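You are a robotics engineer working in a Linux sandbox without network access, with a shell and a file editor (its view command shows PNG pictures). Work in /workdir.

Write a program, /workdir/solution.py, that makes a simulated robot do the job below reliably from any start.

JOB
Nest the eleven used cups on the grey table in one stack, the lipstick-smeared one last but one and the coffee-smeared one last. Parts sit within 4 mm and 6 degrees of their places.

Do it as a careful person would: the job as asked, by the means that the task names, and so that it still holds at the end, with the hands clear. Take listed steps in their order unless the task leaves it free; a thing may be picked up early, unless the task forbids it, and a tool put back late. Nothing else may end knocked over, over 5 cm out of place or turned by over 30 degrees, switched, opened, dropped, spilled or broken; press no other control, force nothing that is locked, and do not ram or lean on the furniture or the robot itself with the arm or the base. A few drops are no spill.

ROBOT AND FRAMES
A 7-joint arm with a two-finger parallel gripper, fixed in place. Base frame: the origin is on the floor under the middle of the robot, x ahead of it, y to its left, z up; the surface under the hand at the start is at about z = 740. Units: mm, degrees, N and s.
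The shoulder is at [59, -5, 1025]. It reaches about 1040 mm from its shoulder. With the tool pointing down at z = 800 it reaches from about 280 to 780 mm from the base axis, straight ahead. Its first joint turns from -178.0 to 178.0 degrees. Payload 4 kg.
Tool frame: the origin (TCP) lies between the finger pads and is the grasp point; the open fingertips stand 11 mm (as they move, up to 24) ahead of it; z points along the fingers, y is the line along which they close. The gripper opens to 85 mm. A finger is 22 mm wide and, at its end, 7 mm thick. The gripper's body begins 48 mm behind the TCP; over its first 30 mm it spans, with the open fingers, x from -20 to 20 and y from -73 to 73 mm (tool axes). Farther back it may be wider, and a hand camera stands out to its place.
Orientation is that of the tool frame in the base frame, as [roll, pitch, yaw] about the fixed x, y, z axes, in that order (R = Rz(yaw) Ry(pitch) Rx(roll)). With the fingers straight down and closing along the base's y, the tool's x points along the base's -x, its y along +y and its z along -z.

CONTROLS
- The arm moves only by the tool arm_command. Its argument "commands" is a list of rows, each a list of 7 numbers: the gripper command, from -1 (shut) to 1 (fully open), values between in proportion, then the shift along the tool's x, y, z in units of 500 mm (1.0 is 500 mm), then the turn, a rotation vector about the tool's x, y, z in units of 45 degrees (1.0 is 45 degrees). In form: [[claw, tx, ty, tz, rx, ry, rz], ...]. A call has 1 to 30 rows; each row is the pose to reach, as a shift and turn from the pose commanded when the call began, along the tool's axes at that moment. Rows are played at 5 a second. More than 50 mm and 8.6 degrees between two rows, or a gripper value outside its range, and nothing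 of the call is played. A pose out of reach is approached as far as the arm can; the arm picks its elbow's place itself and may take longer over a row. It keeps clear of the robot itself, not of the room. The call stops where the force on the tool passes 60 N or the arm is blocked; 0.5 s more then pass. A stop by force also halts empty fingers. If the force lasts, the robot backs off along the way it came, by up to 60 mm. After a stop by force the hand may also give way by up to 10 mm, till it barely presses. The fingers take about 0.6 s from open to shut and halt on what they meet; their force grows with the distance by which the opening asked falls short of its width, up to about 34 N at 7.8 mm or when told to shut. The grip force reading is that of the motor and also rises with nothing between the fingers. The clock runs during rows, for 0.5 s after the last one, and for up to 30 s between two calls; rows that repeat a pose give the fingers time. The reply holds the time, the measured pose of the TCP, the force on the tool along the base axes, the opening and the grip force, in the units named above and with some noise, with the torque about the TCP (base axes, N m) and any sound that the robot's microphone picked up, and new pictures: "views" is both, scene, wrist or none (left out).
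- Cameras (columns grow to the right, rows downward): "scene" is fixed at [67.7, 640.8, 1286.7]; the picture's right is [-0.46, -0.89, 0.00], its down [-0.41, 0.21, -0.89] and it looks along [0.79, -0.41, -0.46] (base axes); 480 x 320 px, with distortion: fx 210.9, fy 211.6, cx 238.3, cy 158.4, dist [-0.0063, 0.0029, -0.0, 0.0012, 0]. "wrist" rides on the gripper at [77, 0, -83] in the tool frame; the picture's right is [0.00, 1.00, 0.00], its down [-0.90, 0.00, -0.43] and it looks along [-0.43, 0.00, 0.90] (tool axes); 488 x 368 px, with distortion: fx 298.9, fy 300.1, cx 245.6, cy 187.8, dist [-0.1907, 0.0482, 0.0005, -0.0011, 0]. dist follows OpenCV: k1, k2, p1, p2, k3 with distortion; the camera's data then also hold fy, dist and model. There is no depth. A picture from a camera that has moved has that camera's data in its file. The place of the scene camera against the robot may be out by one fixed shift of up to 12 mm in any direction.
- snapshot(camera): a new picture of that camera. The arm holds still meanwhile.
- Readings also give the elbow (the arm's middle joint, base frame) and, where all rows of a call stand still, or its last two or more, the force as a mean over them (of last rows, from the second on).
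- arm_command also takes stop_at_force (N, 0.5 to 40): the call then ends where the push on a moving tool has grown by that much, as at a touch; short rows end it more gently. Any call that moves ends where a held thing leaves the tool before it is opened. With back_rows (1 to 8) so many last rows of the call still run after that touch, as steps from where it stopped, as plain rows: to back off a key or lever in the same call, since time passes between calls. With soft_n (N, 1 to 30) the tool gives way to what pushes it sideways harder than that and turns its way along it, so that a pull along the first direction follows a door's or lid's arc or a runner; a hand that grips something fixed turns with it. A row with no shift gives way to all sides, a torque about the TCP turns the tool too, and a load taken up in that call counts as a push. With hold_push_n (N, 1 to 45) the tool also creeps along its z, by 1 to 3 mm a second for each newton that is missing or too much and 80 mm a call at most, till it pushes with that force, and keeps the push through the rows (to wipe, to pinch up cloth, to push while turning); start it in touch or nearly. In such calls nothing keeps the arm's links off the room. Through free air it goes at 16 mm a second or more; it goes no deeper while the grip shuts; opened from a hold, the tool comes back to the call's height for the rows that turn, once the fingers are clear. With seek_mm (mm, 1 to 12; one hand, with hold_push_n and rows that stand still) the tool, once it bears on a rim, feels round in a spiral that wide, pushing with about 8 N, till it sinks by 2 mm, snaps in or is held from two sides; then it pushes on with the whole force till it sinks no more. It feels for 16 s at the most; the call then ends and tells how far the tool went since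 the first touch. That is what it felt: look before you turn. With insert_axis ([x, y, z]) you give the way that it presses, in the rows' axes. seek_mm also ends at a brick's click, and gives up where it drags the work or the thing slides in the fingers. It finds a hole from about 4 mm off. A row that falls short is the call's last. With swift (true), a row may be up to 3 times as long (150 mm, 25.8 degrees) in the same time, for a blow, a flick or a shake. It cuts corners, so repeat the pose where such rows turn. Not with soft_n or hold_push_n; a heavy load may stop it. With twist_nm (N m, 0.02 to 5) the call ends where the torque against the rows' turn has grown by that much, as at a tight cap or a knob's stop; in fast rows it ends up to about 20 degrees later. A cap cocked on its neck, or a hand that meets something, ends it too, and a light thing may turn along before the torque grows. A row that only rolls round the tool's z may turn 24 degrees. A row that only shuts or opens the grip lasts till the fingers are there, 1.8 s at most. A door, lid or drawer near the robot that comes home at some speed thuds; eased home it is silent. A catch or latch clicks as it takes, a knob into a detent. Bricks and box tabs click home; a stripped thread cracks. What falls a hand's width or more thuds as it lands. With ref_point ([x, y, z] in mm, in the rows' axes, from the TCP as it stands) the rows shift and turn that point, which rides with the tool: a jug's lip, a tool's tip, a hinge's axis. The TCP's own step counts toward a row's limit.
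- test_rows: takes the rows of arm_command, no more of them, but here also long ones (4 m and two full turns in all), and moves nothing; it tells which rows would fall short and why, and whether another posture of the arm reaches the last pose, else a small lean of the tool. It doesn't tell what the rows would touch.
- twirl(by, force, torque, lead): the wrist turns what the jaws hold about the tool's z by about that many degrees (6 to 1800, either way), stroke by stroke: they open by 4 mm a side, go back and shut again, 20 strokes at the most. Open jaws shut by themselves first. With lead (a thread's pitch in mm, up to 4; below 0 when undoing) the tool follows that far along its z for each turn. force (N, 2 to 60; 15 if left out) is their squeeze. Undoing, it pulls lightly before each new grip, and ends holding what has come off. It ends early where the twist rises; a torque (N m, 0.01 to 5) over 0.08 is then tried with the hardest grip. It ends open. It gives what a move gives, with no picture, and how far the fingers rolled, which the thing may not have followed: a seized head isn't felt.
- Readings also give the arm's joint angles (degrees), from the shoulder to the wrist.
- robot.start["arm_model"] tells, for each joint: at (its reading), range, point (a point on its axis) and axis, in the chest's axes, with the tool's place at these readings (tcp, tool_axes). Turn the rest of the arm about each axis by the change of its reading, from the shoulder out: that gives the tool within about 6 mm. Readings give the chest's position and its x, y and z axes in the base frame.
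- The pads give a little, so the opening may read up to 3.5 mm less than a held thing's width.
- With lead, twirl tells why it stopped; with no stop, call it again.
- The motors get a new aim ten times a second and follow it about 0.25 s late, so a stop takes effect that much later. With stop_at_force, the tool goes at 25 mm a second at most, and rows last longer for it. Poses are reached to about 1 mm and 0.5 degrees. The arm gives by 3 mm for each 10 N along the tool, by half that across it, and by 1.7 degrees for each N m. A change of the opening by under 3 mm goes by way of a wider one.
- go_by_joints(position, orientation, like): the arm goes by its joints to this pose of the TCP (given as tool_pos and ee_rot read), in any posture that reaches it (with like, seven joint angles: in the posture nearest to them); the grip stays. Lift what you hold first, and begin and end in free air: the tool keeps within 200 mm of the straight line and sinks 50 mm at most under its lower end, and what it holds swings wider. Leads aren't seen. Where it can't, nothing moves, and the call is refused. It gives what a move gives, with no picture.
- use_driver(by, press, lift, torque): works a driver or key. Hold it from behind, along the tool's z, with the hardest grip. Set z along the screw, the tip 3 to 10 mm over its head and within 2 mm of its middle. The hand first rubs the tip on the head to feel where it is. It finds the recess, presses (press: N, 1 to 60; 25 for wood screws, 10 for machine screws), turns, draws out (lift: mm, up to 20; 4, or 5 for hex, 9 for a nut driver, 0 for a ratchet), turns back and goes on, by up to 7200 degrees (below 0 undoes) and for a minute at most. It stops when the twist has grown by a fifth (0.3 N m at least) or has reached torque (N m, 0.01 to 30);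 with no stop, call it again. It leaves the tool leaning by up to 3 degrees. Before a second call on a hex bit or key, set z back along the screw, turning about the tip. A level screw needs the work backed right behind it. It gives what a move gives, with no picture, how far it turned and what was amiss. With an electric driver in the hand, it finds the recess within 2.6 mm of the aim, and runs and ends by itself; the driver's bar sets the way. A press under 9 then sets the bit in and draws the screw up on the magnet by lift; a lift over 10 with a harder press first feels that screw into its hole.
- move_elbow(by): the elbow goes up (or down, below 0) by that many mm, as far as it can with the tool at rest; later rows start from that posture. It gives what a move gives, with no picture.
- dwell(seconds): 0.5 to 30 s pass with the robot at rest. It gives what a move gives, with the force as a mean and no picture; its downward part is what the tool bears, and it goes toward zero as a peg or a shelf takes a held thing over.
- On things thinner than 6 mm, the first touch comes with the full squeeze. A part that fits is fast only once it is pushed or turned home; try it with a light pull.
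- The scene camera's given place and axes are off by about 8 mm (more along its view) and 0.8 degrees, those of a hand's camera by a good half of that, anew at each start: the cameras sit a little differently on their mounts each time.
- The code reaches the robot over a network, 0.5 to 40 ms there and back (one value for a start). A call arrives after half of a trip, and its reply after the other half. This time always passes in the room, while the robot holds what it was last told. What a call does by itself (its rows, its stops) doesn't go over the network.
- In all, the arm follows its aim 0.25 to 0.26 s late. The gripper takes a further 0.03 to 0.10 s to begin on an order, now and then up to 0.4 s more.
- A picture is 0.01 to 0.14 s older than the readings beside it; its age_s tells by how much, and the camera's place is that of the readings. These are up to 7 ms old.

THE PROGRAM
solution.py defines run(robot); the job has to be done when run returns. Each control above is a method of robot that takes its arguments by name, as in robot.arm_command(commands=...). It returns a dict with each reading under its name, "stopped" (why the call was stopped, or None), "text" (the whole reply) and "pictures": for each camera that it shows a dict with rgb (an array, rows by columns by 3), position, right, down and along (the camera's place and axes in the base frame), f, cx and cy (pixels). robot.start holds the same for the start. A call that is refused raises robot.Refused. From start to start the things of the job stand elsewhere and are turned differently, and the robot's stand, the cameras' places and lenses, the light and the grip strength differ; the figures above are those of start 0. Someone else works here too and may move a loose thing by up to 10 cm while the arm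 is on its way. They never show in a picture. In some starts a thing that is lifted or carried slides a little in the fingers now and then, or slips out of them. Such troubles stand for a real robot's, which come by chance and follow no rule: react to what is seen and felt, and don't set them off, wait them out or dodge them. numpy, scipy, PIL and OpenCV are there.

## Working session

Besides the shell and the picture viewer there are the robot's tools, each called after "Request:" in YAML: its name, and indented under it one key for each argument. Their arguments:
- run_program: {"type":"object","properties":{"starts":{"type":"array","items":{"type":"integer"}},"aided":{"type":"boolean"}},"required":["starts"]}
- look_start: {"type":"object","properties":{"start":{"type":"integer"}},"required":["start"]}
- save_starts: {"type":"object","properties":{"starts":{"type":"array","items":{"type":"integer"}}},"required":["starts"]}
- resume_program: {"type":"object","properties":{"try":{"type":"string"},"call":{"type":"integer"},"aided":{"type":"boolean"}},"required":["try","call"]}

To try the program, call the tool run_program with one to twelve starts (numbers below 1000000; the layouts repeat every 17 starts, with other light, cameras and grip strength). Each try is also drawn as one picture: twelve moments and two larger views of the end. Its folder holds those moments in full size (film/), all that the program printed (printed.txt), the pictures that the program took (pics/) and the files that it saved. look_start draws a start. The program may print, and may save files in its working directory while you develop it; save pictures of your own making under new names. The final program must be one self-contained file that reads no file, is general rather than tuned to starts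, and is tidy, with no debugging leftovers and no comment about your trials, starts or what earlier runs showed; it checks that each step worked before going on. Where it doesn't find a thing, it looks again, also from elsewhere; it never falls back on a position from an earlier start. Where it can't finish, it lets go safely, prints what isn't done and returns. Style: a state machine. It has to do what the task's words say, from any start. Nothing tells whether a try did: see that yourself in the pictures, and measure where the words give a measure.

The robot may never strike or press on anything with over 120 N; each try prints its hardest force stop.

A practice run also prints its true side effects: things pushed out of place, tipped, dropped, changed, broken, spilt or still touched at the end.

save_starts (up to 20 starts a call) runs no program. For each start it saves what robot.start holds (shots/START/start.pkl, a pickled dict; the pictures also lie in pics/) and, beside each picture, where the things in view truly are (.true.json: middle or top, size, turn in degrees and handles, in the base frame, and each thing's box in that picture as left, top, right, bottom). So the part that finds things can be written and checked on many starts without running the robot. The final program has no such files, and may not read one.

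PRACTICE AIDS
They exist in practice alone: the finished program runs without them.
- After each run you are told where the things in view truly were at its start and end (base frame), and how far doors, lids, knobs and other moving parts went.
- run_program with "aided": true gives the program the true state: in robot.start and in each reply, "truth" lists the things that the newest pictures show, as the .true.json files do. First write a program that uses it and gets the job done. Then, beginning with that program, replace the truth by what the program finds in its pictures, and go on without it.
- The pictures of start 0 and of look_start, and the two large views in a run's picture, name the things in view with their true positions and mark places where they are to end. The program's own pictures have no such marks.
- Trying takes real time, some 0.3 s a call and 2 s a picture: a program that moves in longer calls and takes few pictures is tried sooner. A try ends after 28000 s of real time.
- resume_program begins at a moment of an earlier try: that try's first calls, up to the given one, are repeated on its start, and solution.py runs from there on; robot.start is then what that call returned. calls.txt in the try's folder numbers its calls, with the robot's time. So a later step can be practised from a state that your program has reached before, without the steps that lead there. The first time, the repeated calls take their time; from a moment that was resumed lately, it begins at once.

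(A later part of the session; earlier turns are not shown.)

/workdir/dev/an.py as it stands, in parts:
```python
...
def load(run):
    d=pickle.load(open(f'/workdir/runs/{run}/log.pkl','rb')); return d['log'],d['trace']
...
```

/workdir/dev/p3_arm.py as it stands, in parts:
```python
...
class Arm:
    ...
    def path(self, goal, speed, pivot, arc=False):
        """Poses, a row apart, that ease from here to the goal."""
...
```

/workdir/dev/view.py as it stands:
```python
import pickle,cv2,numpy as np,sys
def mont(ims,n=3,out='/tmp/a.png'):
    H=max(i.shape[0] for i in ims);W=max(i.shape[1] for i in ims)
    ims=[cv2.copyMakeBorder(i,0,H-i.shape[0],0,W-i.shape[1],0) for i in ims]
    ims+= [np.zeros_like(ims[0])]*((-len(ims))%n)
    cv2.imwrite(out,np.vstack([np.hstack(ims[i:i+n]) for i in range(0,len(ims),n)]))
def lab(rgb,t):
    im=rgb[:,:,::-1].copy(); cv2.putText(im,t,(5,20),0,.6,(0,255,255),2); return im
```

View /workdir/runs/018_start1009/film.png

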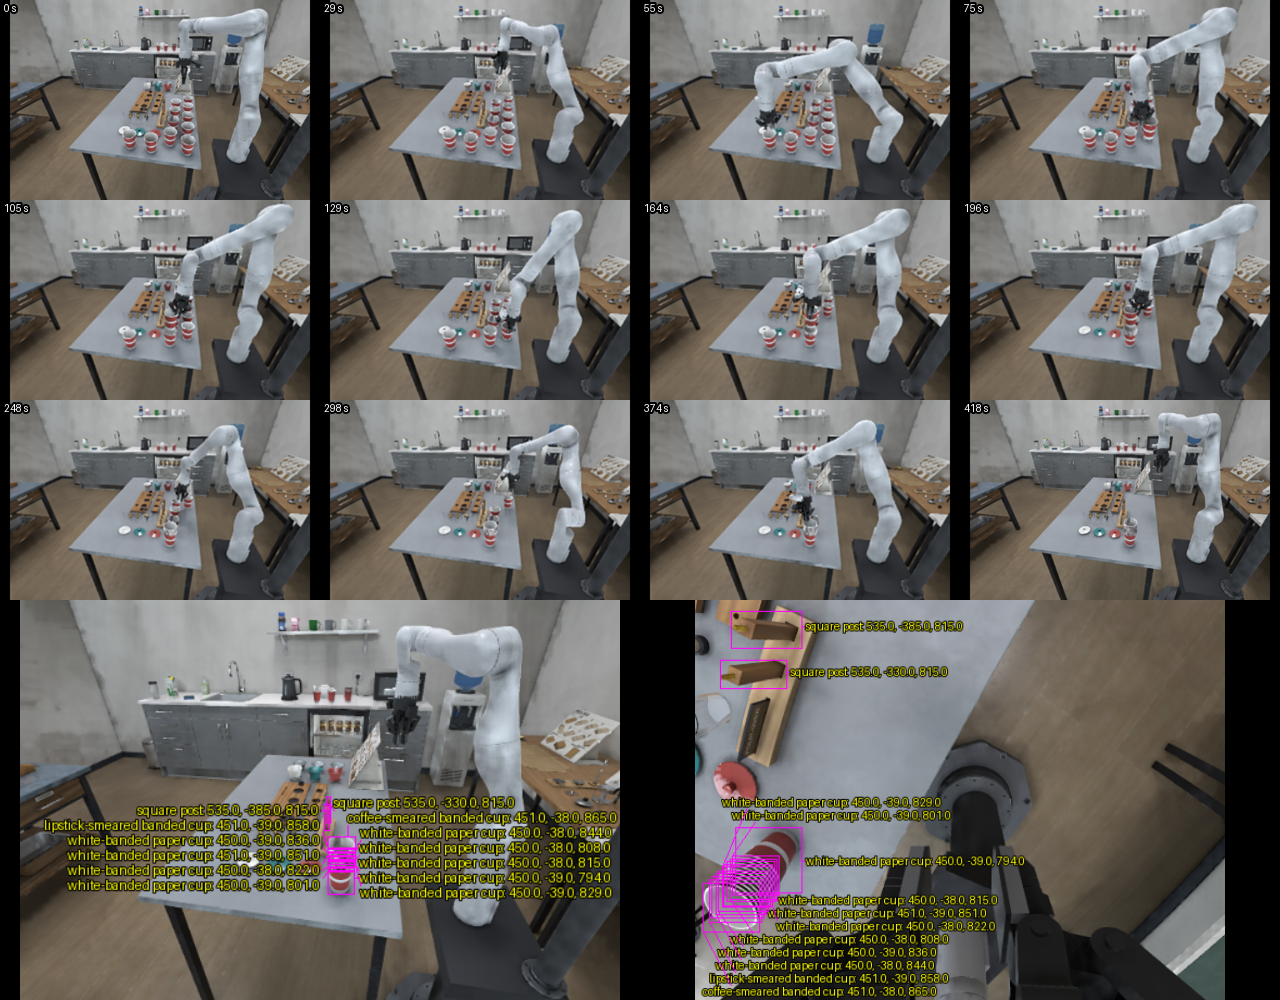

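```bash
cd /workdir/dev && python3 - <<'E'
from view import *
import glob,json,os,re
ims=[]
for r in ('018_start1004','018_start1007','018_start1009','019_start1018','019_start1019'):
    fs=sorted(glob.glob(f'/workdir/runs/{r}/pics/*_wrist.png'))
    zs=[json.load(open(f[:-4]+'.json')) for f in fs]
    z=[d.get('position',d.get('pos'))[2] for d in zs]
    hi=[i for i in range(14,len(fs)) if 1135<z[i]<1160]
    print(r,[(os.path.basename(fs[i])[:3],round(z[i])) for i in hi])
    for i in hi[:2]:
        ims+= [lab(cv2.imread(fs[j])[:,:,::-1].copy(),r[9:]+' '+os.path.basename(fs[j])[:3]) for j in (i-1,i)]
mont([cv2.resize(i,None,fx=.5,fy=.5,interpolation=cv2.INTER_AREA) for i in ims],6)
E
```

```text
018_start1004 [('222', 1148)]
018_start1007 [('198', 1147), ('252', 1137)]
018_start1009 [('174', 1147), ('224', 1147)]
019_start1018 [('050', 1147), ('207', 1147)]
019_start1019 [('093', 1150)]
```

View /tmp/a.png

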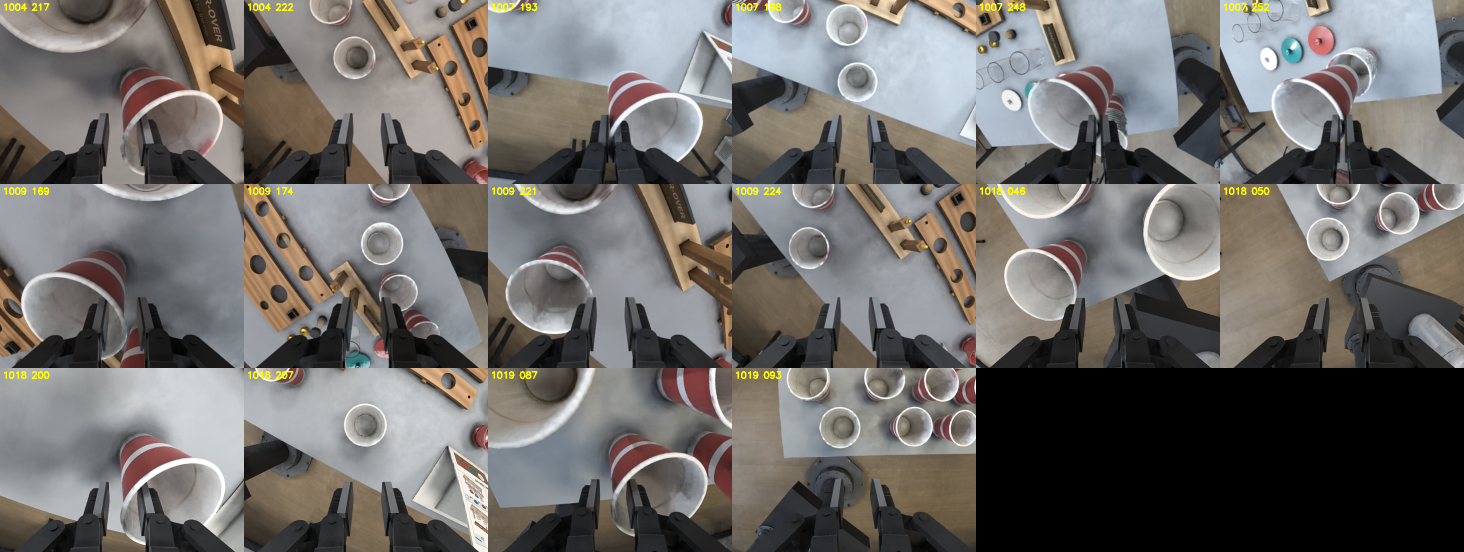

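Request:
run_program:
  starts: [20417,31852,47306,58923,66141,73590,84277,91735,128464,253019,407788,765432]

```text
start 20417: the program ran to its end; ended at 346 s after 203 calls; force stops 0; side effects: none; picture: runs/020_start20417/film.png
truly, at the start (base frame, mm): white-banded paper cup middle [432.0, 286.0, 794.0], turned 51.0 degrees; white-banded paper cup middle [395.0, 175.0, 794.0], turned -136.0 degrees; white-banded paper cup middle [758.0, -79.0, 794.0], turned 96.0 degrees; white-banded paper cup middle [513.0, 110.0, 794.0], turned 180.0 degrees; white-banded paper cup middle [476.0, 436.0, 794.0], turned -139.0 degrees; white-banded paper cup middle [604.0, 19.0, 794.0], turned -87.0 degrees; white-banded paper cup middle [714.0, 54.0, 794.0], turned -41.0 degrees; white-banded paper cup middle [362.0, 385.0, 794.0], turned 36.0 degrees; white-banded paper cup middle [598.0, 541.0, 794.0], turned 148.0 degrees; lipstick-smeared banded cup middle [626.0, 135.0, 794.0], turned -15.0 degrees; coffee-smeared banded cup middle [537.0, 223.0, 794.0], turned -15.0 degrees
truly, at the end (base frame, mm): white-banded paper cup middle [432.0, 286.0, 794.0], turned 51.0 degrees; white-banded paper cup middle [432.0, 286.0, 801.0], turned -128.0 degrees; white-banded paper cup middle [431.0, 286.0, 851.0], turned 96.0 degrees; white-banded paper cup middle [431.0, 286.0, 822.0], turned -151.0 degrees; white-banded paper cup middle [431.0, 286.0, 815.0], turned -142.0 degrees; white-banded paper cup middle [431.0, 286.0, 836.0], turned -82.0 degrees; white-banded paper cup middle [431.0, 286.0, 844.0], turned -40.0 degrees; white-banded paper cup middle [431.0, 286.0, 808.0], turned -5.0 degrees; white-banded paper cup middle [431.0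, 286.0, 829.0], turned 144.0 degrees; lipstick-smeared banded cup middle [431.0, 286.0, 858.0], turned -12.0 degrees; coffee-smeared banded cup middle [431.0, 286.0, 865.0], turned -11.0 degrees
The cups are nested in one stack, the lipstick one last but one and the coffee one last.

start 31852: the program ran to its end; ended at 384 s after 211 calls; force stops 0; side effects: none; picture: runs/020_start31852/film.png
truly, at the start (base frame, mm): white-banded paper cup middle [415.0, 208.0, 794.0], turned 42.0 degrees; white-banded paper cup middle [390.0, 93.0, 794.0], turned 90.0 degrees; white-banded paper cup middle [759.0, -154.0, 794.0], turned 111.0 degrees; white-banded paper cup middle [478.0, 4.0, 794.0], turned -180.0 degrees; white-banded paper cup middle [457.0, 325.0, 794.0], turned -130.0 degrees; white-banded paper cup middle [549.0, -106.0, 794.0], turned -31.0 degrees; white-banded paper cup middle [678.0, -58.0, 794.0], turned -43.0 degrees; white-banded paper cup middle [301.0, 181.0, 794.0], turned 0.0 degrees; white-banded paper cup middle [525.0, 417.0, 794.0], turned 28.0 degrees; lipstick-smeared banded cup middle [590.0, 29.0, 794.0], turned -15.0 degrees; coffee-smeared banded cup middle [502.0, 117.0, 794.0], turned -15.0 degrees; square post middle [682.0, 74.0, 815.0], turned 135.0 degrees; square post middle [721.0, 35.0, 815.0], turned 135.0 degrees; menu sign middle [617.0, 139.0, 776.0], turned 135.0 degrees; parts holder middle [658.0, 99.0, 752.0], turned 135.0 degrees; coffee glass middle [668.0, 216.0, 781.0], turned 135.0 degrees
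truly, at the end (base frame, mm): white-banded paper cup middle [415.0, 208.0, 794.0], turned 42.0 degrees; white-banded paper cup middle [415.0, 208.0, 808.0], turned 93.0 degrees; white-banded paper cup middle [416.0, 209.0, 851.0], turned 112.0 degrees; white-banded paper cup middle [416.0, 208.0, 822.0], turned -176.0 degrees; white-banded paper cup middle [416.0, 208.0, 815.0], turned -131.0 degrees; white-banded paper cup middle [416.0, 208.0, 836.0], turned -26.0 degrees; white-banded paper cup middle [416.0, 208.0, 844.0], turned -40.0 degrees; white-banded paper cup middle [415.0, 208.0, 801.0], turned -3.0 degrees; white-banded paper cup middle [416.0, 208.0, 829.0], turned 34.0 degrees; lipstick-smeared banded cup middle [416.0, 209.0, 858.0], turned -8.0 degrees; coffee-smeared banded cup middle [416.0, 209.0, 865.0], turned -14.0 degrees; square post middle [682.0, 74.0, 815.0], turned 135.0 degrees; square post middle [721.0, 35.0, 815.0], turned 135.0 degrees; menu sign middle [617.0, 139.0, 776.0], turned 135.0 degrees
The cup is not where it was.
The cups are nested in one stack, the lipstick one last but one and the coffee one last.

start 47306: the program ran to its end; ended at 411 s after 237 calls; force stops 0; side effects: none; picture: runs/020_start47306/film.png
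truly, at the start (base frame, mm): white-banded paper cup middle [415.0, 143.0, 794.0], turned 45.0 degrees; white-banded paper cup middle [390.0, 22.0, 794.0], turned 90.0 degrees; white-banded paper cup middle [705.0, -253.0, 794.0], turned 141.0 degrees; white-banded paper cup middle [478.0, -67.0, 794.0], turned 180.0 degrees; white-banded paper cup middle [440.0, 274.0, 794.0], turned -144.0 degrees; white-banded paper cup middle [566.0, -155.0, 794.0], turned -90.0 degrees; white-banded paper cup middle [679.0, -130.0, 794.0], turned -45.0 degrees; white-banded paper cup middle [301.0, 110.0, 794.0], turned 0.0 degrees; white-banded paper cup middle [569.0, 344.0, 794.0], turned 47.0 degrees; lipstick-smeared banded cup middle [590.0, -42.0, 794.0], turned -15.0 degrees; coffee-smeared banded cup middle [502.0, 47.0, 794.0], turned -15.0 degrees; square post middle [721.0, -36.0, 815.0], turned 135.0 degrees; square post middle [682.0, 3.0, 815.0], turned 135.0 degrees; parts holder middle [658.0, 28.0, 752.0], turned 135.0 degrees; menu sign middle [617.0, 68.0, 776.0], turned 135.0 degrees
truly, at the end (base frame, mm): white-banded paper cup middle [416.0, 144.0, 794.0], turned 44.0 degrees; white-banded paper cup middle [416.0, 144.0, 808.0], turned 93.0 degrees; white-banded paper cup middle [415.0, 144.0, 851.0], turned 141.0 degrees; white-banded paper cup middle [416.0, 144.0, 822.0], turned -175.0 degrees; white-banded paper cup middle [416.0, 144.0, 815.0], turned -146.0 degrees; white-banded paper cup middle [416.0, 144.0, 836.0], turned -85.0 degrees; white-banded paper cup middle [415.0, 144.0, 844.0], turned -39.0 degrees; white-banded paper cup middle [416.0, 144.0, 801.0], turned 44.0 degrees; white-banded paper cup middle [415.0, 144.0, 829.0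], turned 50.0 degrees; lipstick-smeared banded cup middle [415.0, 144.0, 858.0], turned -15.0 degrees; coffee-smeared banded cup middle [415.0, 144.0, 865.0], turned -15.0 degrees; square post middle [682.0, 3.0, 815.0], turned 135.0 degrees; square post middle [721.0, -36.0, 815.0], turned 135.0 degrees
The cup slipped out of the fingers.
The cup slipped out of the fingers.
The cup is not where it was.
The cups are nested in one stack, the lipstick one last but one and the coffee one last.

start 58923: the program ran to its end; ended at 437 s after 244 calls; force stops 0; side effects: none; picture: runs/020_start58923/film.png
truly, at the start (base frame, mm): white-banded paper cup middle [97.0, 438.0, 794.0], turned 90.0 degrees; white-banded paper cup middle [160.0, 341.0, 794.0], turned 135.0 degrees; white-banded paper cup middle [576.0, 328.0, 794.0], turned -170.0 degrees; white-banded paper cup middle [285.0, 341.0, 794.0], turned -135.0 degrees; white-banded paper cup middle [16.0, 545.0, 794.0], turned 167.0 degrees; white-banded paper cup middle [410.0, 341.0, 794.0], turned -45.0 degrees; white-banded paper cup middle [472.0, 438.0, 794.0], turned 0.0 degrees; white-banded paper cup middle [35.0, 341.0, 794.0], turned 45.0 degrees; white-banded paper cup middle [39.0, 676.0, 794.0], turned 88.0 degrees; lipstick-smeared banded cup middle [347.0, 438.0, 794.0], turned 30.0 degrees; coffee-smeared banded cup middle [222.0, 438.0, 794.0], turned 30.0 degrees; square post middle [380.0, 535.0, 815.0], turned -180.0 degrees; square post middle [435.0, 535.0, 815.0], turned -180.0 degrees; menu sign middle [288.0, 535.0, 776.0], turned -180.0 degrees; parts holder middle [345.0, 535.0, 752.0], turned -180.0 degrees; coffee glass middle [270.0, 625.0, 781.0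], turned -180.0 degrees
truly, at the end (base frame, mm): white-banded paper cup middle [97.0, 438.0, 794.0], turned 90.0 degrees; white-banded paper cup middle [98.0, 438.0, 808.0], turned 135.0 degrees; white-banded paper cup middle [97.0, 438.0, 851.0], turned -170.0 degrees; white-banded paper cup middle [98.0, 438.0, 822.0], turned -123.0 degrees; white-banded paper cup middle [98.0, 438.0, 815.0], turned -133.0 degrees; white-banded paper cup middle [98.0, 438.0, 836.0], turned -45.0 degrees; white-banded paper cup middle [97.0, 438.0, 844.0], turned 1.0 degrees; white-banded paper cup middle [97.0, 438.0, 801.0], turned 15.0 degrees; white-banded paper cup middle [98.0, 438.0, 829.0], turned 133.0 degrees; lipstick-smeared banded cup middle [97.0, 438.0, 858.0], turned 29.0 degrees; coffee-smeared banded cup middle [97.0, 438.0, 865.0], turned 30.0 degrees; square post middle [435.0, 535.0, 815.0], turned -180.0 degrees; square post middle [380.0, 535.0, 815.0], turned -180.0 degrees
The cup slipped out of the fingers.
The cups are nested in one stack, the lipstick one last but one and the coffee one last.

start 66141: the program ran to its end; ended at 372 s after 213 calls; force stops 0; side effects: none; picture: runs/020_start66141/film.png
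truly, at the start (base frame, mm): white-banded paper cup middle [415.0, 208.0, 794.0], turned 42.0 degrees; white-banded paper cup middle [390.0, 93.0, 794.0], turned 90.0 degrees; white-banded paper cup middle [759.0, -154.0, 794.0], turned 110.0 degrees; white-banded paper cup middle [478.0, 4.0, 794.0], turned 180.0 degrees; white-banded paper cup middle [457.0, 325.0, 794.0], turned -130.0 degrees; white-banded paper cup middle [549.0, -106.0, 794.0], turned -31.0 degrees; white-banded paper cup middle [678.0, -58.0, 794.0], turned -43.0 degrees; white-banded paper cup middle [301.0, 181.0, 794.0], turned 0.0 degrees; white-banded paper cup middle [525.0, 417.0, 794.0], turned 28.0 degrees; lipstick-smeared banded cup middle [590.0, 29.0, 794.0], turned -15.0 degrees; coffee-smeared banded cup middle [502.0, 117.0, 794.0], turned -15.0 degrees; red dripper lid middle [546.0, 249.0, 757.0], turned 135.0 degrees; teal dripper lid middle [627.0, 329.0, 757.0], turned 135.0 degrees; menu sign middle [617.0, 139.0, 776.0], turned 135.0 degrees; coffee glass middle [668.0, 216.0, 781.0], turned 135.0 degrees
truly, at the end (base frame, mm): white-banded paper cup middle [415.0, 208.0, 794.0], turned 42.0 degrees; white-banded paper cup middle [415.0, 208.0, 808.0], turned 76.0 degrees; white-banded paper cup middle [415.0, 208.0, 851.0], turned 112.0 degrees; white-banded paper cup middle [415.0, 208.0, 822.0], turned -178.0 degrees; white-banded paper cup middle [415.0, 208.0, 815.0], turned -129.0 degrees; white-banded paper cup middle [415.0, 208.0, 836.0], turned -26.0 degrees; white-banded paper cup middle [415.0, 208.0, 844.0], turned -41.0 degrees; white-banded paper cup middle [415.0, 208.0, 801.0], turned -5.0 degrees; white-banded paper cup middle [415.0,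 208.0, 829.0], turned 20.0 degrees; lipstick-smeared banded cup middle [415.0, 208.0, 858.0], turned -19.0 degrees; coffee-smeared banded cup middle [415.0, 208.0, 865.0], turned -10.0 degrees; square post middle [682.0, 74.0, 815.0], turned 135.0 degrees; square post middle [721.0, 35.0, 815.0], turned 135.0 degrees
The cup is not where it was.
The cups are nested in one stack, the lipstick one last but one and the coffee one last.

start 73590: the program ran to its end; ended at 361 s after 206 calls; force stops 0; side effects: none; picture: runs/020_start73590/film.png
truly, at the start (base frame, mm): white-banded paper cup middle [438.0, -47.0, 794.0], turned 0.0 degrees; white-banded paper cup middle [341.0, -110.0, 794.0], turned 45.0 degrees; white-banded paper cup middle [338.0, -468.0, 794.0], turned -2.0 degrees; white-banded paper cup middle [341.0, -235.0, 794.0], turned 135.0 degrees; white-banded paper cup middle [541.0, 3.0, 794.0], turned 177.0 degrees; white-banded paper cup middle [314.0, -363.0, 794.0], turned 89.0 degrees; white-banded paper cup middle [441.0, -440.0, 794.0], turned -96.0 degrees; white-banded paper cup middle [341.0, 15.0, 794.0], turned -45.0 degrees; white-banded paper cup middle [680.0, 26.0, 794.0], turned -15.0 degrees; lipstick-smeared banded cup middle [438.0, -297.0, 794.0], turned -60.0 degrees; coffee-smeared banded cup middle [438.0, -172.0, 794.0], turned -60.0 degrees; red dripper lid middle [562.0, -110.0, 757.0], turned 90.0 degrees; menu sign middle [535.0, -238.0, 776.0], turned 90.0 degrees; coffee glass middle [625.0, -220.0, 781.0], turned 90.0 degrees; teal dripper lid middle [676.0, -110.0, 757.0], turned 90.0 degrees; square post middle [535.0, -330.0, 815.0], turned 90.0 degrees
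truly, at the end (base frame, mm): white-banded paper cup middle [439.0, -47.0, 794.0], turned -1.0 degrees; white-banded paper cup middle [439.0, -48.0, 815.0], turned 57.0 degrees; white-banded paper cup middle [439.0, -48.0, 851.0], turned 6.0 degrees; white-banded paper cup middle [439.0, -48.0, 822.0], turned 135.0 degrees; white-banded paper cup middle [439.0, -47.0, 808.0], turned 175.0 degrees; white-banded paper cup middle [439.0, -48.0, 836.0], turned 96.0 degrees; white-banded paper cup middle [439.0, -48.0, 844.0], turned -86.0 degrees; white-banded paper cup middle [439.0, -47.0, 801.0], turned -16.0 degrees; white-banded paper cup middle [439.0, -48.0, 829.0], turned -15.0 degrees; lipstick-smeared banded cup middle [439.0, -48.0, 858.0], turned -57.0 degrees; coffee-smeared banded cup middle [439.0, -48.0, 865.0], turned -59.0 degrees; square post middle [535.0, -385.0, 815.0], turned 90.0 degrees; square post middle [535.0, -330.0, 815.0], turned 90.0 degrees
The cups are nested in one stack, the lipstick one last but one and the coffee one last.

start 84277: the program ran to its end; ended at 371 s after 219 calls; force stops 0; side effects: none; picture: runs/020_start84277/film.png
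truly, at the start (base frame, mm): white-banded paper cup middle [488.0, 353.0, 794.0], turned 41.0 degrees; white-banded paper cup middle [460.0, 234.0, 794.0], turned 90.0 degrees; white-banded paper cup middle [734.0, -66.0, 794.0], turned 147.0 degrees; white-banded paper cup middle [549.0, 146.0, 794.0], turned 180.0 degrees; white-banded paper cup middle [505.0, 483.0, 794.0], turned -132.0 degrees; white-banded paper cup middle [637.0, 57.0, 794.0], turned -90.0 degrees; white-banded paper cup middle [750.0, 82.0, 794.0], turned -45.0 degrees; white-banded paper cup middle [372.0, 322.0, 794.0], turned 0.0 degrees; white-banded paper cup middle [645.0, 580.0, 794.0], turned -112.0 degrees; lipstick-smeared banded cup middle [661.0, 170.0, 794.0], turned -15.0 degrees; coffee-smeared banded cup middle [573.0, 259.0, 794.0], turned -15.0 degrees
truly, at the end (base frame, mm): white-banded paper cup middle [488.0, 353.0, 794.0], turned 42.0 degrees; white-banded paper cup middle [488.0, 353.0, 801.0], turned 77.0 degrees; white-banded paper cup middle [489.0, 353.0, 851.0], turned 149.0 degrees; white-banded paper cup middle [489.0, 353.0, 822.0], turned -167.0 degrees; white-banded paper cup middle [488.0, 353.0, 808.0], turned -134.0 degrees; white-banded paper cup middle [489.0, 353.0, 836.0], turned -100.0 degrees; white-banded paper cup middle [489.0, 353.0, 844.0], turned -41.0 degrees; white-banded paper cup middle [488.0, 353.0, 815.0], turned 0.0 degrees; white-banded paper cup middle [489.0, 353.0, 829.0], turned -107.0 degrees; lipstick-smeared banded cup middle [489.0, 353.0, 858.0], turned -15.0 degrees; coffee-smeared banded cup middle [489.0, 352.0, 865.0], turned -15.0 degrees
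The cup slipped out of the fingers.
The cup does not hang true over the stack.
The cups are nested in one stack, the lipstick one last but one and the coffee one last.

start 91735: the program ran to its end; ended at 355 s after 205 calls; force stops 0; side effects: none; picture: runs/020_start91735/film.png
truly, at the start (base frame, mm): white-banded paper cup middle [414.0, 276.0, 794.0], turned 45.0 degrees; white-banded paper cup middle [390.0, 163.0, 794.0], turned 90.0 degrees; white-banded paper cup middle [704.0, -127.0, 794.0], turned -109.0 degrees; white-banded paper cup middle [478.0, 75.0, 794.0], turned 180.0 degrees; white-banded paper cup middle [445.0, 422.0, 794.0], turned -138.0 degrees; white-banded paper cup middle [566.0, -14.0, 794.0], turned -90.0 degrees; white-banded paper cup middle [679.0, 11.0, 794.0], turned -45.0 degrees; white-banded paper cup middle [301.0, 252.0, 794.0], turned 0.0 degrees; white-banded paper cup middle [568.0, 504.0, 794.0], turned 28.0 degrees; lipstick-smeared banded cup middle [590.0, 100.0, 794.0], turned -15.0 degrees; coffee-smeared banded cup middle [502.0, 188.0, 794.0], turned -15.0 degrees; menu sign middle [617.0, 210.0, 776.0], turned 135.0 degrees; red dripper lid middle [546.0, 319.0, 757.0], turned 135.0 degrees; square post middle [682.0, 145.0, 815.0], turned 135.0 degrees; coffee glass middle [668.0, 286.0, 781.0], turned 135.0 degrees; parts holder middle [658.0, 170.0, 752.0], turned 135.0 degrees
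truly, at the end (base frame, mm): white-banded paper cup middle [414.0, 277.0, 794.0], turned 45.0 degrees; white-banded paper cup middle [414.0, 277.0, 808.0], turned 97.0 degrees; white-banded paper cup middle [415.0, 277.0, 851.0], turned -111.0 degrees; white-banded paper cup middle [414.0, 277.0, 822.0], turned 175.0 degrees; white-banded paper cup middle [414.0, 277.0, 815.0], turned -170.0 degrees; white-banded paper cup middle [415.0, 277.0, 836.0], turned -87.0 degrees; white-banded paper cup middle [415.0, 277.0, 844.0], turned -42.0 degrees; white-banded paper cup middle [414.0, 277.0, 801.0], turned 1.0 degrees; white-banded paper cup middle [415.0, 277.0, 829.0], turned 24.0 degrees; lipstick-smeared banded cup middle [415.0, 277.0, 858.0], turned -7.0 degrees; coffee-smeared banded cup middle [415.0, 277.0, 865.0], turned -17.0 degrees; square post middle [721.0, 106.0, 815.0], turned 135.0 degrees; square post middle [682.0, 145.0, 815.0], turned 135.0 degrees
The cups are nested in one stack, the lipstick one last but one and the coffee one last.

start 128464: the program ran to its end; ended at 366 s after 205 calls; force stops 0; side effects: none; picture: runs/020_start128464/film.png
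truly, at the start (base frame, mm): white-banded paper cup middle [415.0, 143.0, 794.0], turned 45.0 degrees; white-banded paper cup middle [390.0, 22.0, 794.0], turned 90.0 degrees; white-banded paper cup middle [705.0, -253.0, 794.0], turned 141.0 degrees; white-banded paper cup middle [478.0, -66.0, 794.0], turned -180.0 degrees; white-banded paper cup middle [440.0, 274.0, 794.0], turned -144.0 degrees; white-banded paper cup middle [566.0, -155.0, 794.0], turned -90.0 degrees; white-banded paper cup middle [679.0, -130.0, 794.0], turned -45.0 degrees; white-banded paper cup middle [301.0, 110.0, 794.0], turned 0.0 degrees; white-banded paper cup middle [569.0, 344.0, 794.0], turned 47.0 degrees; lipstick-smeared banded cup middle [590.0, -42.0, 794.0], turned -15.0 degrees; coffee-smeared banded cup middle [502.0, 47.0, 794.0], turned -15.0 degrees; square post middle [682.0, 4.0, 815.0], turned 135.0 degrees; menu sign middle [617.0, 69.0, 776.0], turned 135.0 degrees; square post middle [721.0, -35.0, 815.0], turned 135.0 degrees; parts holder middle [658.0, 28.0, 752.0], turned 135.0 degrees
truly, at the end (base frame, mm): white-banded paper cup middle [416.0, 142.0, 794.0], turned 44.0 degrees; white-banded paper cup middle [416.0, 141.0, 808.0], turned 88.0 degrees; white-banded paper cup middle [416.0, 141.0, 851.0], turned 141.0 degrees; white-banded paper cup middle [417.0, 141.0, 822.0], turned -177.0 degrees; white-banded paper cup middle [416.0, 141.0, 815.0], turned -146.0 degrees; white-banded paper cup middle [416.0, 141.0, 836.0], turned -87.0 degrees; white-banded paper cup middle [416.0, 141.0, 844.0], turned -44.0 degrees; white-banded paper cup middle [416.0, 142.0, 801.0], turned 43.0 degrees; white-banded paper cup middle [417.0, 141.0, 829.0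], turned 48.0 degrees; lipstick-smeared banded cup middle [416.0, 141.0, 858.0], turned -9.0 degrees; coffee-smeared banded cup middle [416.0, 141.0, 865.0], turned -12.0 degrees; square post middle [682.0, 4.0, 815.0], turned 135.0 degrees; square post middle [721.0, -35.0, 815.0], turned 135.0 degrees
The cups are nested in one stack, the lipstick one last but one and the coffee one last.

start 253019: the program ran to its end; ended at 358 s after 209 calls; force stops 0; side effects: none; picture: runs/020_start253019/film.png
truly, at the start (base frame, mm): white-banded paper cup middle [488.0, 353.0, 794.0], turned 41.0 degrees; white-banded paper cup middle [460.0, 234.0, 794.0], turned 90.0 degrees; white-banded paper cup middle [734.0, -66.0, 794.0], turned 147.0 degrees; white-banded paper cup middle [549.0, 146.0, 794.0], turned 180.0 degrees; white-banded paper cup middle [505.0, 483.0, 794.0], turned -132.0 degrees; white-banded paper cup middle [637.0, 57.0, 794.0], turned -90.0 degrees; white-banded paper cup middle [750.0, 82.0, 794.0], turned -45.0 degrees; white-banded paper cup middle [372.0, 322.0, 794.0], turned 0.0 degrees; white-banded paper cup middle [645.0, 580.0, 794.0], turned -112.0 degrees; lipstick-smeared banded cup middle [661.0, 170.0, 794.0], turned -15.0 degrees; coffee-smeared banded cup middle [573.0, 259.0, 794.0], turned -15.0 degrees; red dripper lid middle [617.0, 390.0, 757.0], turned 135.0 degrees; menu sign middle [688.0, 281.0, 776.0], turned 135.0 degrees; coffee glass middle [739.0, 357.0, 781.0], turned 135.0 degrees; square post middle [753.0, 216.0, 815.0], turned 135.0 degrees; parts holder middle [728.0, 240.0, 752.0], turned 135.0 degrees
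truly, at the end (base frame, mm): white-banded paper cup middle [488.0, 353.0, 794.0], turned 41.0 degrees; white-banded paper cup middle [489.0, 353.0, 808.0], turned 98.0 degrees; white-banded paper cup middle [488.0, 353.0, 851.0], turned 147.0 degrees; white-banded paper cup middle [488.0, 353.0, 822.0], turned -177.0 degrees; white-banded paper cup middle [489.0, 353.0, 815.0], turned -131.0 degrees; white-banded paper cup middle [488.0, 353.0, 836.0], turned -89.0 degrees; white-banded paper cup middle [488.0, 353.0, 844.0], turned -45.0 degrees; white-banded paper cup middle [488.0, 353.0, 801.0], turned -7.0 degrees; white-banded paper cup middle [488.0, 353.0, 829.0], turned -117.0 degrees; lipstick-smeared banded cup middle [488.0, 353.0, 858.0], turned -19.0 degrees; coffee-smeared banded cup middle [489.0, 353.0, 865.0], turned -14.0 degrees
The cups are nested in one stack, the lipstick one last but one and the coffee one last.

start 407788: the program ran to its end; ended at 360 s after 206 calls; force stops 0; side effects: none; picture: runs/020_start407788/film.png
truly, at the start (base frame, mm): white-banded paper cup middle [436.0, 259.0, 794.0], turned 44.0 degrees; white-banded paper cup middle [425.0, 128.0, 794.0], turned 90.0 degrees; white-banded paper cup middle [702.0, -174.0, 794.0], turned -19.0 degrees; white-banded paper cup middle [513.0, 39.0, 794.0], turned 180.0 degrees; white-banded paper cup middle [477.0, 389.0, 794.0], turned -140.0 degrees; white-banded paper cup middle [602.0, -49.0, 794.0], turned -90.0 degrees; white-banded paper cup middle [728.0, -30.0, 794.0], turned -42.0 degrees; white-banded paper cup middle [332.0, 217.0, 794.0], turned -2.0 degrees; white-banded paper cup middle [607.0, 465.0, 794.0], turned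 47.0 degrees; lipstick-smeared banded cup middle [626.0, 64.0, 794.0], turned -15.0 degrees; coffee-smeared banded cup middle [537.0, 153.0, 794.0], turned -15.0 degrees; menu sign middle [653.0, 175.0, 776.0], turned 135.0 degrees; red dripper lid middle [581.0, 284.0, 757.0], turned 135.0 degrees; square post middle [718.0, 109.0, 815.0], turned 135.0 degrees; parts holder middle [693.0, 134.0, 752.0], turned 135.0 degrees; coffee glass middle [704.0, 251.0, 781.0], turned 135.0 degrees
truly, at the end (base frame, mm): white-banded paper cup middle [436.0, 260.0, 794.0], turned 45.0 degrees; white-banded paper cup middle [437.0, 260.0, 808.0], turned 92.0 degrees; white-banded paper cup middle [438.0, 260.0, 851.0], turned -19.0 degrees; white-banded paper cup middle [437.0, 260.0, 822.0], turned -179.0 degrees; white-banded paper cup middle [437.0, 260.0, 815.0], turned -73.0 degrees; white-banded paper cup middle [437.0, 260.0, 836.0], turned -89.0 degrees; white-banded paper cup middle [438.0, 260.0, 844.0], turned -45.0 degrees; white-banded paper cup middle [437.0, 260.0, 801.0], turned -29.0 degrees; white-banded paper cup middle [437.0, 260.0, 829.0], turned 47.0 degrees; lipstick-smeared banded cup middle [438.0, 260.0, 858.0], turned -22.0 degrees; coffee-smeared banded cup middle [438.0, 260.0, 865.0], turned -9.0 degrees
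The cups are nested in one stack, the lipstick one last but one and the coffee one last.

start 765432: the program ran to its end; ended at 371 s after 208 calls; force stops 0; side effects: none; picture: runs/020_start765432/film.png
truly, at the start (base frame, mm): white-banded paper cup middle [378.0, 312.0, 794.0], turned 45.0 degrees; white-banded paper cup middle [354.0, 199.0, 794.0], turned 90.0 degrees; white-banded paper cup middle [667.0, -80.0, 794.0], turned 140.0 degrees; white-banded paper cup middle [443.0, 110.0, 794.0], turned 180.0 degrees; white-banded paper cup middle [392.0, 446.0, 794.0], turned -54.0 degrees; white-banded paper cup middle [531.0, 22.0, 794.0], turned -90.0 degrees; white-banded paper cup middle [643.0, 47.0, 794.0], turned -45.0 degrees; white-banded paper cup middle [266.0, 287.0, 794.0], turned 0.0 degrees; white-banded paper cup middle [484.0, 510.0, 794.0], turned 40.0 degrees; lipstick-smeared banded cup middle [555.0, 135.0, 794.0], turned -15.0 degrees; coffee-smeared banded cup middle [467.0, 223.0, 794.0], turned -15.0 degrees; square post middle [686.0, 141.0, 815.0], turned 135.0 degrees; square post middle [647.0, 180.0, 815.0], turned 135.0 degrees; parts holder middle [622.0, 205.0, 752.0], turned 135.0 degrees; menu sign middle [582.0, 245.0, 776.0], turned 135.0 degrees; dripper board middle [859.0, 81.0, 760.0], turned 135.0 degrees
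truly, at the end (base frame, mm): white-banded paper cup middle [380.0, 311.0, 794.0], turned 46.0 degrees; white-banded paper cup middle [380.0, 311.0, 808.0], turned 92.0 degrees; white-banded paper cup middle [381.0, 312.0, 851.0], turned 139.0 degrees; white-banded paper cup middle [381.0, 311.0, 822.0], turned -177.0 degrees; white-banded paper cup middle [381.0, 311.0, 815.0], turned -72.0 degrees; white-banded paper cup middle [381.0, 311.0, 836.0], turned -87.0 degrees; white-banded paper cup middle [381.0, 312.0, 844.0], turned -41.0 degrees; white-banded paper cup middle [380.0, 311.0, 801.0], turned -28.0 degrees; white-banded paper cup middle [381.0, 311.0, 829.0], turned 36.0 degrees; lipstick-smeared banded cup middle [381.0, 311.0, 858.0], turned -11.0 degrees; coffee-smeared banded cup middle [381.0, 312.0, 865.0], turned -10.0 degrees; square post middle [686.0, 141.0, 815.0], turned 135.0 degrees; square post middle [647.0, 180.0, 815.0], turned 135.0 degrees
The cups are nested in one stack, the lipstick one last but one and the coffee one last.
```

```bash
cd /workdir/dev && python3 - <<'E'
from view import *
import glob,json,os
ims=[]
for r in ('020_start58923','020_start47306','020_start84277'):
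    fs=sorted(glob.glob(f'/workdir/runs/{r}/pics/*_wrist.png'))
    z=[json.load(open(f[:-4]+'.json')) for f in fs]; z=[d.get('position',d.get('pos'))[2] for d in z]
    hi=[i for i in range(14,len(fs)) if 1143<z[i]<1155]
    print(r,[(os.path.basename(fs[i])[:3],round(z[i])) for i in hi])
    idx=list(range(hi[0]-1,hi[0]+11)) if '58923' in r else [j for i in hi for j in (i-1,i)]
    ims+=[lab(cv2.imread(fs[j])[:,:,::-1].copy(),r[9:]+' '+os.path.basename(fs[j])[:3]) for j in idx if j<len(fs)]
mont([cv2.resize(i,None,fx=.5,fy=.5,interpolation=cv2.INTER_AREA) for i in ims[:24]],6)
E
cmp ../solution.py final_v1.py && echo same; grep -l "slipped" ../runs/018*/printed.txt ../runs/019*/printed.txt ../runs/020*/printed.txt | wc -l; cat ../runs/018*/printed.txt ../runs/019*/printed.txt ../runs/020*/printed.txt | sort | uniq -c; grep -l "not where" ../runs/018*/printed.txt ../runs/019*/printed.txt ../runs/020*/printed.txt | wc -l
```

```text
020_start58923 [('164', 1147)]
020_start47306 [('173', 1148), ('186', 1148), ('195', 1146)]
020_start84277 [('050', 1148)]
same
8
      3 The cup does not hang true over the stack.
     10 The cup is not where it was.
      9 The cup slipped out of the fingers.
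     29 The cups are nested in one stack, the lipstick one last but one and the coffee one last.
10
```

View /tmp/a.png

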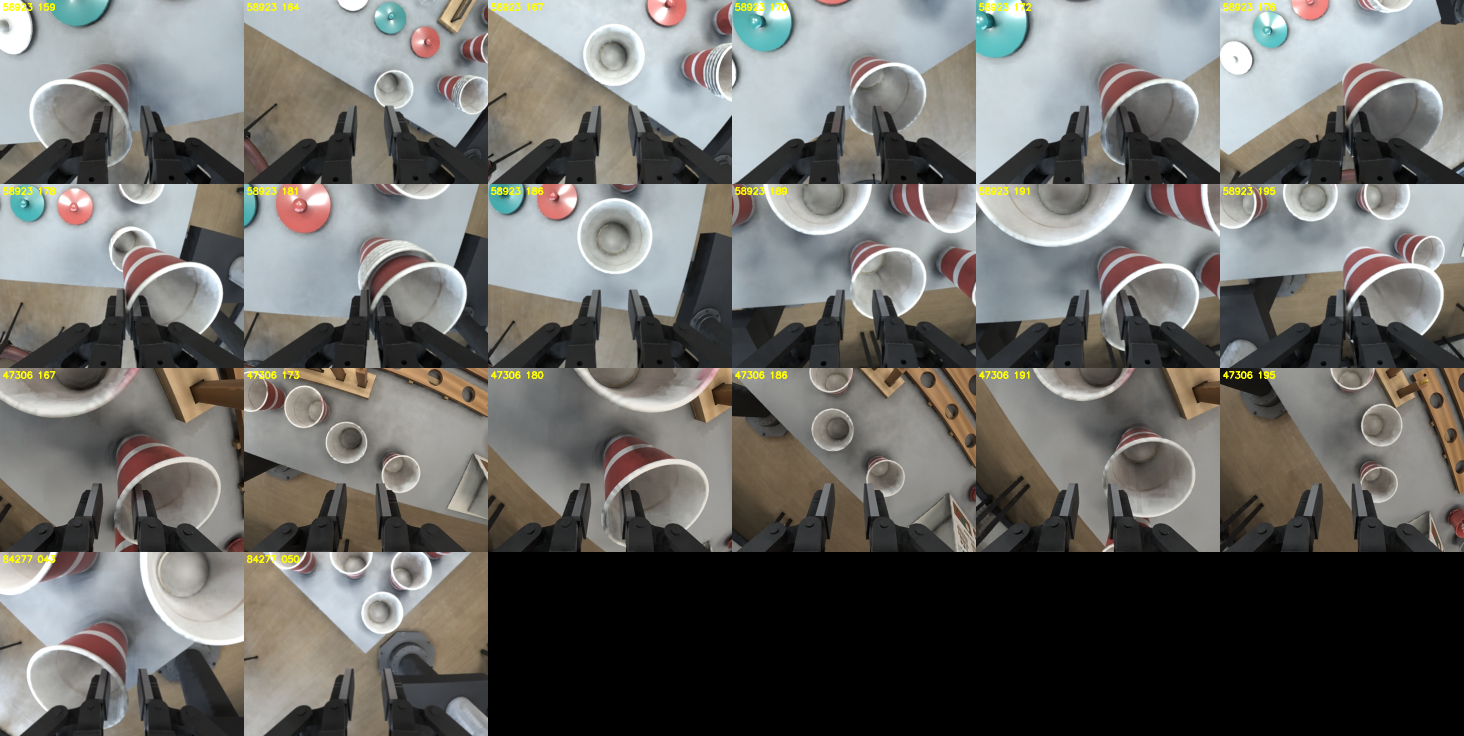

